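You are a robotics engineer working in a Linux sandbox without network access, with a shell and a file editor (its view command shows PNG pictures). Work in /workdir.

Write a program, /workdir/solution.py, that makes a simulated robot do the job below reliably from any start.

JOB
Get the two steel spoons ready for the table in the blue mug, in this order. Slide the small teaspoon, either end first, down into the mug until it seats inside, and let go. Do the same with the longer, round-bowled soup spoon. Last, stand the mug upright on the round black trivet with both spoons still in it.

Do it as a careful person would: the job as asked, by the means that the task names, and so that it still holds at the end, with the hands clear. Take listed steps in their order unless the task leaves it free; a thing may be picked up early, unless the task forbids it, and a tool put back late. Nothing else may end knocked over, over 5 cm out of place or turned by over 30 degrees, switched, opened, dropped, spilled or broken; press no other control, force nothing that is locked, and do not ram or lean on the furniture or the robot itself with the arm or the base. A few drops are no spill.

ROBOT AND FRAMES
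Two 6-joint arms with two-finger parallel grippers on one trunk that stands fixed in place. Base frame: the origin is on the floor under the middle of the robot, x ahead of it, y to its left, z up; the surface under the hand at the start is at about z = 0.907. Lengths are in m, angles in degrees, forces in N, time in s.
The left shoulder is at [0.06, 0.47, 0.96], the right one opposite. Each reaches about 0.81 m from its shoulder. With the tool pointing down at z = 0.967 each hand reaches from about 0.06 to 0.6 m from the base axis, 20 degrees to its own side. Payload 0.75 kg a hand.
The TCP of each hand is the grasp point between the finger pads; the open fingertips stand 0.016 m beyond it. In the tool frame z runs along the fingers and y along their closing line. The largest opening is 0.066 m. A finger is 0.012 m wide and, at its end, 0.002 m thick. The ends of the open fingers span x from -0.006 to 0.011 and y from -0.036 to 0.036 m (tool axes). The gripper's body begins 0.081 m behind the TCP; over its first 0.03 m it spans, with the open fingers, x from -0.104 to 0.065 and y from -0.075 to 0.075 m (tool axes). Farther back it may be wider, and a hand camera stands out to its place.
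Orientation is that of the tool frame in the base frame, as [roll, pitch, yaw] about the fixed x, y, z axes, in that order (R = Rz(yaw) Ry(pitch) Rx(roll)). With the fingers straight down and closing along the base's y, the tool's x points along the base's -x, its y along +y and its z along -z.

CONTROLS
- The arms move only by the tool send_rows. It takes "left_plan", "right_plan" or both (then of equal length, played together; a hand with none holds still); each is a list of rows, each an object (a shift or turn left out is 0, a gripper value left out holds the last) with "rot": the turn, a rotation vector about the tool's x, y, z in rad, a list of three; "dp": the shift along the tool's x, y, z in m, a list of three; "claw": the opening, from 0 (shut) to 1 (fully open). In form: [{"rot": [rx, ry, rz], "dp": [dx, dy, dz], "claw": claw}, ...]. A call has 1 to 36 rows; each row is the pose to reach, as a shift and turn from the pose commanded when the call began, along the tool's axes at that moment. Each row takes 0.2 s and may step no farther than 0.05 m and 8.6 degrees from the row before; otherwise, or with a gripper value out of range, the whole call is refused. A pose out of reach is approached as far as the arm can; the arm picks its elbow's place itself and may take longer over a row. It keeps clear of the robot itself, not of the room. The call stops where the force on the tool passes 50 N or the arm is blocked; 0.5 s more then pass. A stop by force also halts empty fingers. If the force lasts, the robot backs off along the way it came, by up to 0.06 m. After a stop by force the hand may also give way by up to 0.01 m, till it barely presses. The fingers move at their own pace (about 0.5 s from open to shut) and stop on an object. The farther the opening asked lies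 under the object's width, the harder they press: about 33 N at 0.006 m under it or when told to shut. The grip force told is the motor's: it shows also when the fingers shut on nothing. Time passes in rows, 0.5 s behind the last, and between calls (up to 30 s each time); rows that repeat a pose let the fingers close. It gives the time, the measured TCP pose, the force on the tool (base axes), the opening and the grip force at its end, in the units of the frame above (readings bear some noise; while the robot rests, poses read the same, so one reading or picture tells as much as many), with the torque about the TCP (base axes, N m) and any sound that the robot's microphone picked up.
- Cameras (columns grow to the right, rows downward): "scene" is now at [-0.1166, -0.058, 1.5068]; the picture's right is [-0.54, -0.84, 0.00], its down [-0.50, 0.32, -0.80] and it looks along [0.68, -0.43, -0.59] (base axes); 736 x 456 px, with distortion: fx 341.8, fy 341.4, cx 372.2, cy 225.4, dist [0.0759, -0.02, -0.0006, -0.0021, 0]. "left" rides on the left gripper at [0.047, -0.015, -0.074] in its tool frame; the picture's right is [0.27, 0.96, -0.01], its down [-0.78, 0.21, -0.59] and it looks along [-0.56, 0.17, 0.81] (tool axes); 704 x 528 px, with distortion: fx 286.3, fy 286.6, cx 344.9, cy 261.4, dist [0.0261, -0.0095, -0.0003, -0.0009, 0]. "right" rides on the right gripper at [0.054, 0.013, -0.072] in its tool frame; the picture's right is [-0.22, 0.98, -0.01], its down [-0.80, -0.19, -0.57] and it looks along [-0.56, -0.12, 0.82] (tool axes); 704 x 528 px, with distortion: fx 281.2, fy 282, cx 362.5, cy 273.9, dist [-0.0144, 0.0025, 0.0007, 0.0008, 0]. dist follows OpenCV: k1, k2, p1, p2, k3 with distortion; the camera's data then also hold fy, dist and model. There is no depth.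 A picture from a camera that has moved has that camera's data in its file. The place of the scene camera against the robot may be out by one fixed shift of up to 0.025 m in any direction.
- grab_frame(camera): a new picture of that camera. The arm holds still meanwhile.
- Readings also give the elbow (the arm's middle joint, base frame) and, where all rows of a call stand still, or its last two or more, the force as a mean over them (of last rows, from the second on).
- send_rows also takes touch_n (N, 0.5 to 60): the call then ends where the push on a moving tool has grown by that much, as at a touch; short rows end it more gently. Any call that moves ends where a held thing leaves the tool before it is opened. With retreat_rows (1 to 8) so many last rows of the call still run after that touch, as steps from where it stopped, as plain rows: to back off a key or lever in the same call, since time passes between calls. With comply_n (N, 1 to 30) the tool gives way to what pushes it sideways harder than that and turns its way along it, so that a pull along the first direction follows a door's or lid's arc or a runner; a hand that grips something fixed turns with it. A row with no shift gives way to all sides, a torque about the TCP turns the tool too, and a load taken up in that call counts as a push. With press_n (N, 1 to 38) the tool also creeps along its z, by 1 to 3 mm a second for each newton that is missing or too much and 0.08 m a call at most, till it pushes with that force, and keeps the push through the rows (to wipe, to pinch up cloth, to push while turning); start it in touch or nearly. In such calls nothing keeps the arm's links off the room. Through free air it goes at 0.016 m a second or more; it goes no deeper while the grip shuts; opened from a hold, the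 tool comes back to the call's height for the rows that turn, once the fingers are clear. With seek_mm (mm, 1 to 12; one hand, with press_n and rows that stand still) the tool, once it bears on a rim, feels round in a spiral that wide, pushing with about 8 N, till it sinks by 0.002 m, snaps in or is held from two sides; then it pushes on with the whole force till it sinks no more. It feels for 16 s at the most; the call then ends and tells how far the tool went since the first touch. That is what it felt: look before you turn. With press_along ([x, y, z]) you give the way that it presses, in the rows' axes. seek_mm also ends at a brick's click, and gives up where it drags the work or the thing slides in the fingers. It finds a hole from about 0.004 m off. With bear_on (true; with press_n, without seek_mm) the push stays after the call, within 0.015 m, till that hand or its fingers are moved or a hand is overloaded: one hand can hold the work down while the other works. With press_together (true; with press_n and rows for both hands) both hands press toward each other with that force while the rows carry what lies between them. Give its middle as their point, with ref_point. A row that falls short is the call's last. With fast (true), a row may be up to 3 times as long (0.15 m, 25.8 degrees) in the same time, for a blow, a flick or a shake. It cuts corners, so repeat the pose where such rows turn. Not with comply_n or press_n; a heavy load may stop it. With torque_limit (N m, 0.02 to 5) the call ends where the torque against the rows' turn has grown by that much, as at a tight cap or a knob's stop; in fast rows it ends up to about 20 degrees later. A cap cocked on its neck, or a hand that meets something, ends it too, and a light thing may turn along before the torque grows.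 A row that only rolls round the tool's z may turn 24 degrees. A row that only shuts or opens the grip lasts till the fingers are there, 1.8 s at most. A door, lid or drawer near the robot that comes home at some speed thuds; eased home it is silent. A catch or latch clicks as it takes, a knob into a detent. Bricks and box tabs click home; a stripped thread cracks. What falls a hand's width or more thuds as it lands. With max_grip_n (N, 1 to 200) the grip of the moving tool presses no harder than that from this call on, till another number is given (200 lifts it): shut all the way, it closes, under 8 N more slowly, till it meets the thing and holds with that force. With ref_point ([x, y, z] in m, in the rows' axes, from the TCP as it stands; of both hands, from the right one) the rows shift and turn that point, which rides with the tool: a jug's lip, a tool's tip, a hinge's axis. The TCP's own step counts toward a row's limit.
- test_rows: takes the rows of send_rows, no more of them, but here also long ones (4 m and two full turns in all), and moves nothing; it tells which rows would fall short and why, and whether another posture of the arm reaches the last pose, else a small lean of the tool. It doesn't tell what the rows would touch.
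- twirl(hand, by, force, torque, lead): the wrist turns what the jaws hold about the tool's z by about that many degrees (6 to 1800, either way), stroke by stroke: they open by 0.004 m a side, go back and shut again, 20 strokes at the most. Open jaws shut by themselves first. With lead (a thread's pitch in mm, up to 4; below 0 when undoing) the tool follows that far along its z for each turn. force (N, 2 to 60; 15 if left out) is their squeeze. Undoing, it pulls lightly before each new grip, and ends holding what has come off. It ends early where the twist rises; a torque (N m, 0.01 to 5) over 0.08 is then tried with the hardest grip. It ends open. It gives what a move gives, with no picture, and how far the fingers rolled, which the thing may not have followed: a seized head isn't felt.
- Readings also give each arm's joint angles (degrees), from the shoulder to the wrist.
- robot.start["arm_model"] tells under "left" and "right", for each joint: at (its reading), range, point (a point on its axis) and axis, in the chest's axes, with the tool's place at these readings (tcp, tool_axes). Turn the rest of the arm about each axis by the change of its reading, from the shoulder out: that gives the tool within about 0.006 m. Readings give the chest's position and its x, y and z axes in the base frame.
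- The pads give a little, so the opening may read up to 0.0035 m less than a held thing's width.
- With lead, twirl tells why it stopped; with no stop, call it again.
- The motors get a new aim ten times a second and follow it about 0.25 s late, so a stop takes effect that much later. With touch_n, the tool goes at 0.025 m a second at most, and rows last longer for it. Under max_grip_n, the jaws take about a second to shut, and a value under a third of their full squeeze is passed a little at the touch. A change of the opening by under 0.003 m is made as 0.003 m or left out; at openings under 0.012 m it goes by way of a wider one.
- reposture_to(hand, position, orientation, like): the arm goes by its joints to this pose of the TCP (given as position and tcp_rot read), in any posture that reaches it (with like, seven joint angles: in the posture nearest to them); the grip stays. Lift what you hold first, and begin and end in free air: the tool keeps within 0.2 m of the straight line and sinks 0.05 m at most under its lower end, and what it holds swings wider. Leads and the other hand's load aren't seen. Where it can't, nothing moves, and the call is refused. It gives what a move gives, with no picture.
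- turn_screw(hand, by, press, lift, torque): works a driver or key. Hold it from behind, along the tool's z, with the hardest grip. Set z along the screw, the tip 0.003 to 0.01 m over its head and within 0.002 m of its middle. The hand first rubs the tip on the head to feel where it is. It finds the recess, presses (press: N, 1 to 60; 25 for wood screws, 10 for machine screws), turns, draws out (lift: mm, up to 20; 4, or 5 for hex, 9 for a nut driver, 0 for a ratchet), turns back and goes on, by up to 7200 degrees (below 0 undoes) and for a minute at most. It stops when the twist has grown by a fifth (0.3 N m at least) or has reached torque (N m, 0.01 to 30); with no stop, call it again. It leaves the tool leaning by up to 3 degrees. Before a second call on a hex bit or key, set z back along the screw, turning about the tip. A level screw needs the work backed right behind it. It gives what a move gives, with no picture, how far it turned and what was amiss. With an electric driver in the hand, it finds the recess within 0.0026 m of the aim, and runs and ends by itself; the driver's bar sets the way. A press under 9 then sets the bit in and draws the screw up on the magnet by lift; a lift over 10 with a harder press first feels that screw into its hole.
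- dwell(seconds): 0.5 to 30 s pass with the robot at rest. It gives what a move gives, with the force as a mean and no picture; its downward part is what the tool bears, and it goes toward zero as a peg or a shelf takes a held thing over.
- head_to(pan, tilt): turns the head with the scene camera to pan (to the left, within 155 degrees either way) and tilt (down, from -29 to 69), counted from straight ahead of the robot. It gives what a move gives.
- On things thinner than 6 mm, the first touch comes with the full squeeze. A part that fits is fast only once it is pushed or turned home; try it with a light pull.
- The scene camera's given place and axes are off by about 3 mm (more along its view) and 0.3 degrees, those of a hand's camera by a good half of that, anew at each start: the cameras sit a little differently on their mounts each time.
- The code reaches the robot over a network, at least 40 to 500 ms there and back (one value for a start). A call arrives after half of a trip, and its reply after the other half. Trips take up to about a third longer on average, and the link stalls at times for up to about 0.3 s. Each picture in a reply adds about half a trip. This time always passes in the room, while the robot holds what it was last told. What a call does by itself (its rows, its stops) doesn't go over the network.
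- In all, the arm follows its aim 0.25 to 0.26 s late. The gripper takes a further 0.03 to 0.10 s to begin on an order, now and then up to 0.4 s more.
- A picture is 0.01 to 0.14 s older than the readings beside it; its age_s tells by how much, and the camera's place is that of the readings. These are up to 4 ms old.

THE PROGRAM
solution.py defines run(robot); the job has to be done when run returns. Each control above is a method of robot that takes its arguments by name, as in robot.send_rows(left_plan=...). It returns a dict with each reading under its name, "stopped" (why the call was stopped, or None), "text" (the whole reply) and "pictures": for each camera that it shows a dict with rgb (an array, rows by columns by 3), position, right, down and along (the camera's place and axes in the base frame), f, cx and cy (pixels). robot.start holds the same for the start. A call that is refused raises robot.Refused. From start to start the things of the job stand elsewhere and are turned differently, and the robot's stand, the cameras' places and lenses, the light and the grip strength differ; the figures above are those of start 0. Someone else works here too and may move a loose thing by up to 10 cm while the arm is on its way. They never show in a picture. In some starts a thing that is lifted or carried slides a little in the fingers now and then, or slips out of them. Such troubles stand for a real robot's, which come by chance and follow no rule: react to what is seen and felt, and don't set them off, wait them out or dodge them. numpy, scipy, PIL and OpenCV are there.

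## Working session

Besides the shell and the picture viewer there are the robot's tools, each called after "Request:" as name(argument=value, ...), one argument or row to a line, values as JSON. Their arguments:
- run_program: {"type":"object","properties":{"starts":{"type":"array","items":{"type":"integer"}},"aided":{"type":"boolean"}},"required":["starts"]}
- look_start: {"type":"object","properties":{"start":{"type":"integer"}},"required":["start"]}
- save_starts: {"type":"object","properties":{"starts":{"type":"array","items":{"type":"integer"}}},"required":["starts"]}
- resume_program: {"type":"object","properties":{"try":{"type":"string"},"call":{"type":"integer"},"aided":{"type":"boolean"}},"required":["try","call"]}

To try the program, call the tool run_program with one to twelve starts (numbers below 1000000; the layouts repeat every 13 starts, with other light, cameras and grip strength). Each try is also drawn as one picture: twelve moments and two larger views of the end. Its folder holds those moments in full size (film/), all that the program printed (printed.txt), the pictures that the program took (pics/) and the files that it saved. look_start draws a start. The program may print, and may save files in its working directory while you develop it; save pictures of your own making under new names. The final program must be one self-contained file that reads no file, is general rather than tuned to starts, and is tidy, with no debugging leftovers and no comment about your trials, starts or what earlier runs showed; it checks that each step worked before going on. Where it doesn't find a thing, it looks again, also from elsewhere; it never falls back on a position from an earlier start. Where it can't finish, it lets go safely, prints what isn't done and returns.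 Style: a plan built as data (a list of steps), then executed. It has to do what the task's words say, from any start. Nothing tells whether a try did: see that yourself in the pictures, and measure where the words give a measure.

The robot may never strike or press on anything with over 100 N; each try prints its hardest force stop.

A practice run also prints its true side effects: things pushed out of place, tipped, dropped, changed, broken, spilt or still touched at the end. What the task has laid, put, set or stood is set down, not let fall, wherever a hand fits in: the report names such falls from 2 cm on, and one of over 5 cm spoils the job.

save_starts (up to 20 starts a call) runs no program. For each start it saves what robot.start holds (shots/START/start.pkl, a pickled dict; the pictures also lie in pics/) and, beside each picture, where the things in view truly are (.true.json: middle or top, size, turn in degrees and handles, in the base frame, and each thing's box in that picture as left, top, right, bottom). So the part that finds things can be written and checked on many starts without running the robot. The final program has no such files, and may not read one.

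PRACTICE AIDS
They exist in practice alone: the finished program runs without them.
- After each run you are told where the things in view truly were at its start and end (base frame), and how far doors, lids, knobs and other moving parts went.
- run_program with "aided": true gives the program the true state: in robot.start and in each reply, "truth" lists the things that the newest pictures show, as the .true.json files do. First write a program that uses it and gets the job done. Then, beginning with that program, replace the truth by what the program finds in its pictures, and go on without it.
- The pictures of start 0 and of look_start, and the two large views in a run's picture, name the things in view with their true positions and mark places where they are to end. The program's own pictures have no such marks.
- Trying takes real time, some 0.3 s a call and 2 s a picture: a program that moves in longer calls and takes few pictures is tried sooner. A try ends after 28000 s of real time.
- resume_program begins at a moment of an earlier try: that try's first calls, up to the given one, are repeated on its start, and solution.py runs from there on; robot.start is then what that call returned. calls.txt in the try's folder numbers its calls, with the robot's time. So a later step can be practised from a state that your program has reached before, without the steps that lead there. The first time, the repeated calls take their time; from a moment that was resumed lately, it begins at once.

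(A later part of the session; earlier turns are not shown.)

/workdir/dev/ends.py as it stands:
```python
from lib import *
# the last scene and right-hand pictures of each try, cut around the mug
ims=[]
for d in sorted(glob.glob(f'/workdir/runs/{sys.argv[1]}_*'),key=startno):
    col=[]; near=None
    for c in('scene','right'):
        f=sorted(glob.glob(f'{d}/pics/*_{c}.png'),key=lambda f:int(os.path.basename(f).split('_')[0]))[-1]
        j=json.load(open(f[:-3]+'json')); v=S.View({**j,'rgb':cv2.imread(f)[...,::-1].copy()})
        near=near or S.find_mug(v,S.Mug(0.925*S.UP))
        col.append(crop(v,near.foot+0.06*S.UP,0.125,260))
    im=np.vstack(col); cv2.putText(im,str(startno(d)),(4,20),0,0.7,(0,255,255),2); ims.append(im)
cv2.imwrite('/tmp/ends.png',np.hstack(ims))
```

View /tmp/ends.png

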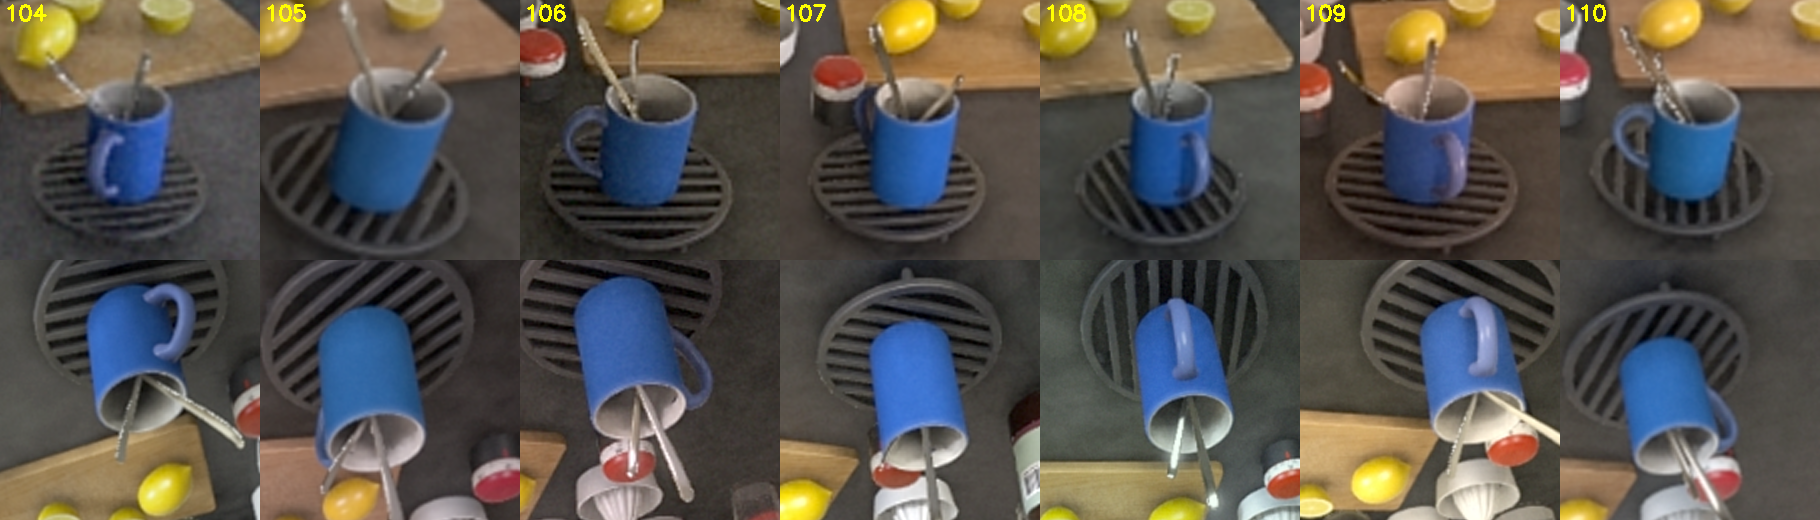

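Request:
run_program(
  starts=[111,112,113,114,115,116],
  aided=false,
)

```text
start 111: the program ran to its end; ended at 469 s after 326 calls; force stops 0; side effects: none; picture: runs/037_start111/film.png
truly, at the start (base frame, m): teaspoon middle [0.466, 0.247, 0.924], turned 145.0 degrees; mug middle [0.437, -0.056, 0.969], turned 40.0 degrees; soup spoon middle [0.43, -0.272, 0.926], turned 91.0 degrees; trivet middle [0.649, -0.102, 0.927], turned 85.0 degrees; juice glass middle [0.602, -0.593, 0.956], turned -60.0 degrees; top drawer unit drawer middle [0.538, -0.417, 0.786], slid to 0.0 (shut 0.0, open 0.492)
truly, at the end (base frame, m): teaspoon middle [0.645, -0.114, 1.002], turned 119.0 degrees; mug middle [0.651, -0.098, 0.988], turned 51.0 degrees; soup spoon middle [0.652, -0.098, 1.017], turned -135.0 degrees; trivet middle [0.649, -0.102, 0.927], turned 85.0 degrees
truly, parts that move: top drawer unit drawer slides from 0 (shut) to 492 (open) mm: 0 at the start, 0 to 0 on the way, 0 at the end; right crockery cupboard door turns from 0 (shut) to 108 (open) degrees: 0 at the start, 0 to 0 on the way, 0 at the end; dial turns from 0 (shut) to 355 (open) degrees: 0 at the start, 0 to 0 on the way, 0 at the end; second drawer unit drawer slides from 0 (shut) to 492 (open) mm: 0 at the start, 0 to 0 on the way, 0 at the end
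While trying to lay the teaspoon ready to hand: the teaspoon is no longer where it was
Both spoons are in the mug, and the mug stands on the trivet.

start 112: the program ran to its end; ended at 414 s after 325 calls; force stops 0; side effects: none; picture: runs/037_start112/film.png
truly, at the start (base frame, m): teaspoon middle [0.551, 0.129, 0.917], turned 83.0 degrees; mug middle [0.406, 0.001, 0.959], turned -112.0 degrees; soup spoon middle [0.346, -0.188, 0.919], turned 73.0 degrees; trivet middle [0.597, -0.179, 0.919], turned -79.0 degrees
truly, at the end (base frame, m): teaspoon middle [0.609, -0.171, 0.991], turned -168.0 degrees; mug middle [0.596, -0.196, 0.977], turned -108.0 degrees; soup spoon middle [0.623, -0.167, 1.011], turned -128.0 degrees; trivet middle [0.597, -0.179, 0.919], turned -79.0 degrees
truly, parts that move: dial turns from 0 (shut) to 355 (open) degrees: 0 at the start, 0 to 0 on the way, 0 at the end; right crockery cupboard door turns from 0 (shut) to 108 (open) degrees: 0 at the start, 0 to 0 on the way, 0 at the end; top drawer unit drawer slides from 0 (shut) to 504 (open) mm: 0 at the start, 0 to 0 on the way, 0 at the end; second drawer unit drawer slides from 0 (shut) to 504 (open) mm: 0 at the start, 0 to 0 on the way, 0 at the end
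While trying to seat the soup spoon in the mug: the soup spoon is no longer where it was
Both spoons are in the mug, and the mug stands on the trivet.

start 113: the program ran to its end; ended at 436 s after 355 calls; force stops 0; side effects: none; picture: runs/037_start113/film.png
truly, at the start (base frame, m): teaspoon middle [0.372, 0.072, 0.91], turned -4.0 degrees; mug middle [0.547, 0.081, 0.948], turned 161.0 degrees; soup spoon middle [0.341, -0.113, 0.912], turned 156.0 degrees; trivet middle [0.559, -0.159, 0.911], turned -12.0 degrees; lid middle [0.7, 0.222, 1.13], turned 55.0 degrees
truly, at the end (base frame, m): teaspoon middle [0.572, -0.148, 0.987], turned 162.0 degrees; mug middle [0.536, -0.156, 0.966], turned 178.0 degrees; soup spoon middle [0.556, -0.128, 0.999], turned -93.0 degrees; trivet middle [0.559, -0.159, 0.911], turned -12.0 degrees; kitchen roll middle [0.654, -0.433, 1.016], turned -63.0 degrees
truly, parts that move: dial turns from 0 (shut) to 355 (open) degrees: 0 at the start, 0 to 0 on the way, 0 at the end; top drawer unit drawer slides from 0 (shut) to 492 (open) mm: 0 at the start, 0 to 0 on the way, 0 at the end; right crockery cupboard door turns from 0 (shut) to 108 (open) degrees: 0 at the start, 0 to 0 on the way, 0 at the end; second drawer unit drawer slides from 0 (shut) to 492 (open) mm: 0 at the start, 0 to 0 on the way, 0 at the end
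While trying to seat the soup spoon in the mug: the soup spoon is no longer where it was
Both spoons are in the mug, and the mug stands on the trivet.

start 114: the program ran to its end; ended at 387 s after 316 calls; force stops 0; side effects: none; picture: runs/037_start114/film.png
truly, at the start (base frame, m): teaspoon middle [0.519, 0.135, 0.925], turned -115.0 degrees; mug middle [0.373, 0.035, 0.963], turned -165.0 degrees; soup spoon middle [0.391, -0.218, 0.927], turned -118.0 degrees; trivet middle [0.576, -0.096, 0.927], turned 86.0 degrees; juice glass middle [0.567, -0.497, 0.959], turned -117.0 degrees; lid middle [0.624, -0.327, 1.013], turned 28.0 degrees; spice jar middle [0.624, -0.327, 0.968], turned 28.0 degrees; lid middle [0.648, 0.313, 1.013], turned -174.0 degrees; spice jar middle [0.648, 0.313, 0.968], turned -174.0 degrees
truly, at the end (base frame, m): teaspoon middle [0.578, -0.093, 0.997], turned 161.0 degrees; mug middle [0.551, -0.101, 0.979], turned -168.0 degrees; soup spoon middle [0.573, -0.075, 1.01], turned -103.0 degrees; trivet middle [0.576, -0.096, 0.927], turned 86.0 degrees; lid middle [0.624, -0.327, 1.013], turned 28.0 degrees
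truly, parts that move: dial turns from 0 (shut) to 355 (open) degrees: 0 at the start, 0 to 0 on the way, 0 at the end; top drawer unit drawer slides from 0 (shut) to 487 (open) mm: 0 at the start, 0 to 0 on the way, 0 at the end; second drawer unit drawer slides from 0 (shut) to 487 (open) mm: 0 at the start, 0 to 0 on the way, 0 at the end
While trying to seat the teaspoon in the mug: the teaspoon is not firmly in the fingers
While trying to stand the mug on the trivet: the mug is no longer where it was
Both spoons are in the mug, and the mug stands on the trivet.

start 115: the program ran to its end; ended at 589 s after 417 calls; force stops 0; side effects: none; picture: runs/037_start115/film.png
truly, at the start (base frame, m): teaspoon middle [0.353, 0.086, 0.926], turned 154.0 degrees; mug middle [0.574, 0.022, 0.969], turned 129.0 degrees; soup spoon middle [0.489, -0.364, 0.929], turned -31.0 degrees; trivet middle [0.598, -0.194, 0.928], turned 0.0 degrees
truly, at the end (base frame, m): teaspoon middle [0.61, -0.195, 1.006], turned 145.0 degrees; mug middle [0.579, -0.182, 0.988], turned 137.0 degrees; soup spoon middle [0.596, -0.169, 1.022], turned -97.0 degrees; trivet middle [0.598, -0.194, 0.928], turned 0.0 degrees
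truly, parts that move: dial turns from 0 (shut) to 355 (open) degrees: 0 at the start, 0 to 0 on the way, 0 at the end; top drawer unit drawer slides from 0 (shut) to 482 (open) mm: 0 at the start, 0 to 0 on the way, 0 at the end; right crockery cupboard door turns from 0 (shut) to 108 (open) degrees: 0 at the start, 0 to 0 on the way, 0 at the end; second drawer unit drawer slides from 0 (shut) to 482 (open) mm: 0 at the start, 0 to 0 on the way, 0 at the end; third drawer unit drawer slides from 0 (shut) to 482 (open) mm: 0 at the start, 0 to 0 on the way, 0 at the end
While trying to lay the teaspoon ready to hand: the teaspoon is no longer where it was
While trying to seat the soup spoon in the mug: stopped in row 4 (right hand): the held thing left the tool; the commanded pose is now the measured one
Both spoons are in the mug, and the mug stands on the trivet.

start 116: the program ran to its end; ended at 472 s after 337 calls; force stops 0; side effects: none; picture: runs/037_start116/film.png
truly, at the start (base frame, m): teaspoon middle [0.638, 0.215, 0.925], turned 134.0 degrees; mug middle [0.435, 0.082, 0.969], turned 112.0 degrees; soup spoon middle [0.392, -0.161, 0.927], turned -90.0 degrees; trivet middle [0.612, -0.124, 0.928], turned -19.0 degrees; bag of flour middle [0.603, -0.383, 1.013], turned 120.0 degrees; juice glass middle [0.619, -0.518, 0.963], turned -54.0 degrees
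truly, at the end (base frame, m): teaspoon middle [0.616, -0.122, 1.003], turned 150.0 degrees; mug middle [0.604, -0.111, 0.988], turned 93.0 degrees; soup spoon middle [0.615, -0.114, 1.016], turned -127.0 degrees; trivet middle [0.612, -0.124, 0.928], turned -19.0 degrees; bag of flour middle [0.603, -0.383, 1.013], turned 120.0 degrees
truly, parts that move: dial turns from 0 (shut) to 355 (open) degrees: 0 at the start, 0 to 0 on the way, 0 at the end; right crockery cupboard door turns from 0 (shut) to 108 (open) degrees: 0 at the start, 0 to 0 on the way, 0 at the end; top drawer unit drawer slides from 0 (shut) to 504 (open) mm: 0 at the start, 0 to 0 on the way, 0 at the end; second drawer unit drawer slides from 0 (shut) to 504 (open) mm: 0 at the start, 0 to 0 on the way, 0 at the end
Both spoons are in the mug, and the mug stands on the trivet.
```

```bash
cd /workdir/dev; python3 ends.py 037; ls -la /tmp/ends.png; ls /workdir/runs | tail -15; wc -l /workdir/solution.py; python3 -m py_compile /workdir/solution.py && echo ok
```

```text
-rw-r--r-- 1 agent agent 1125069 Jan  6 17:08 /tmp/ends.png
035_start69
035_start71
036_start104
036_start105
036_start106
036_start107
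036_start108
036_start109
036_start110
037_start111
037_start112
037_start113
037_start114
037_start115
037_start116
1847 /workdir/solution.py
ok
```

View /tmp/ends.png

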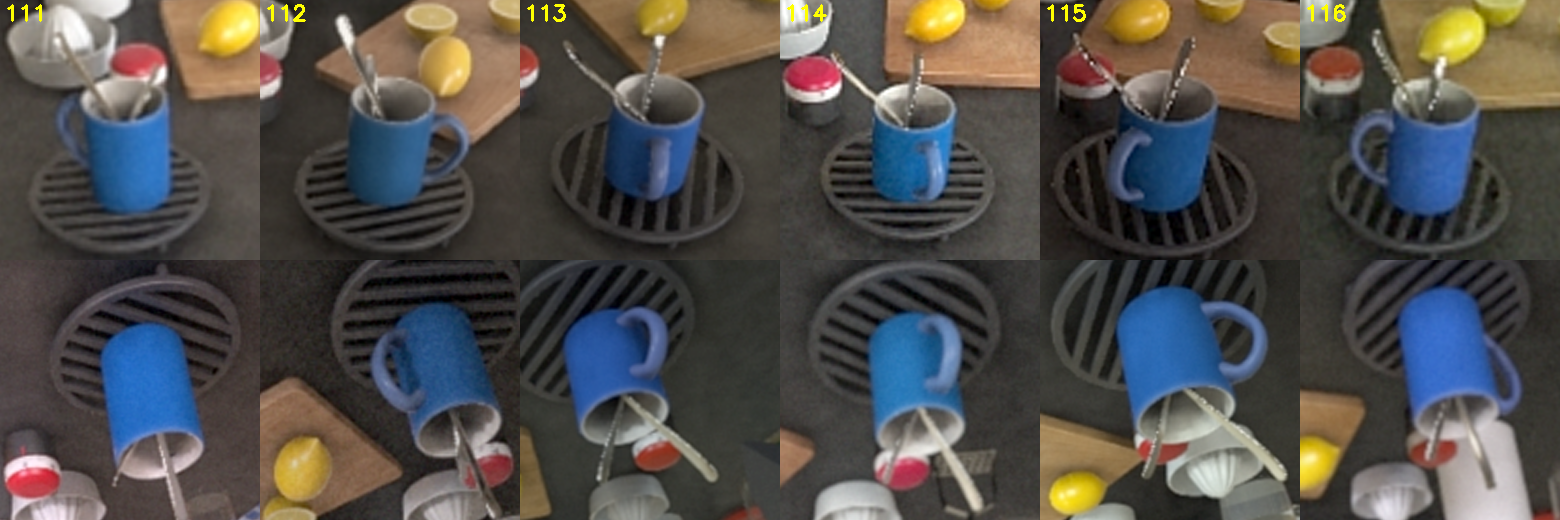

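```bash
cd /workdir/runs; for d in 036_* 037_*; do echo "== $d"; cat $d/printed.txt | cut -c1-200 | tail -20; done
```

```text
== 036_start104
Both spoons are in the mug, and the mug stands on the trivet.
== 036_start105
Both spoons are in the mug, and the mug stands on the trivet.
== 036_start106
While trying to seat the teaspoon in the mug: the teaspoon is no longer where it was
Both spoons are in the mug, and the mug stands on the trivet.
== 036_start107
Both spoons are in the mug, and the mug stands on the trivet.
== 036_start108
While trying to seat the soup spoon in the mug: the soup spoon is no longer where it was
Both spoons are in the mug, and the mug stands on the trivet.
== 036_start109
With the teaspoon in hand: stopped in row 1 (left hand): the held thing left the tool; the commanded pose is now the measured one
While trying to seat the teaspoon in the mug: the teaspoon is not in the mug
Both spoons are in the mug, and the mug stands on the trivet.
== 036_start110
While trying to lay the teaspoon ready to hand: the teaspoon is no longer where it was
Both spoons are in the mug, and the mug stands on the trivet.
== 037_start111
While trying to lay the teaspoon ready to hand: the teaspoon is no longer where it was
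Both spoons are in the mug, and the mug stands on the trivet.
== 037_start112
While trying to seat the soup spoon in the mug: the soup spoon is no longer where it was
Both spoons are in the mug, and the mug stands on the trivet.
== 037_start113
While trying to seat the soup spoon in the mug: the soup spoon is no longer where it was
Both spoons are in the mug, and the mug stands on the trivet.
== 037_start114
While trying to seat the teaspoon in the mug: the teaspoon is not firmly in the fingers
While trying to stand the mug on the trivet: the mug is no longer where it was
Both spoons are in the mug, and the mug stands on the trivet.
== 037_start115
While trying to lay the teaspoon ready to hand: the teaspoon is no longer where it was
While trying to seat the soup spoon in the mug: stopped in row 4 (right hand): the held thing left the tool; the commanded pose is now the measured one
Both spoons are in the mug, and the mug stands on the trivet.
== 037_start116
Both spoons are in the mug, and the mug stands on the trivet.
```

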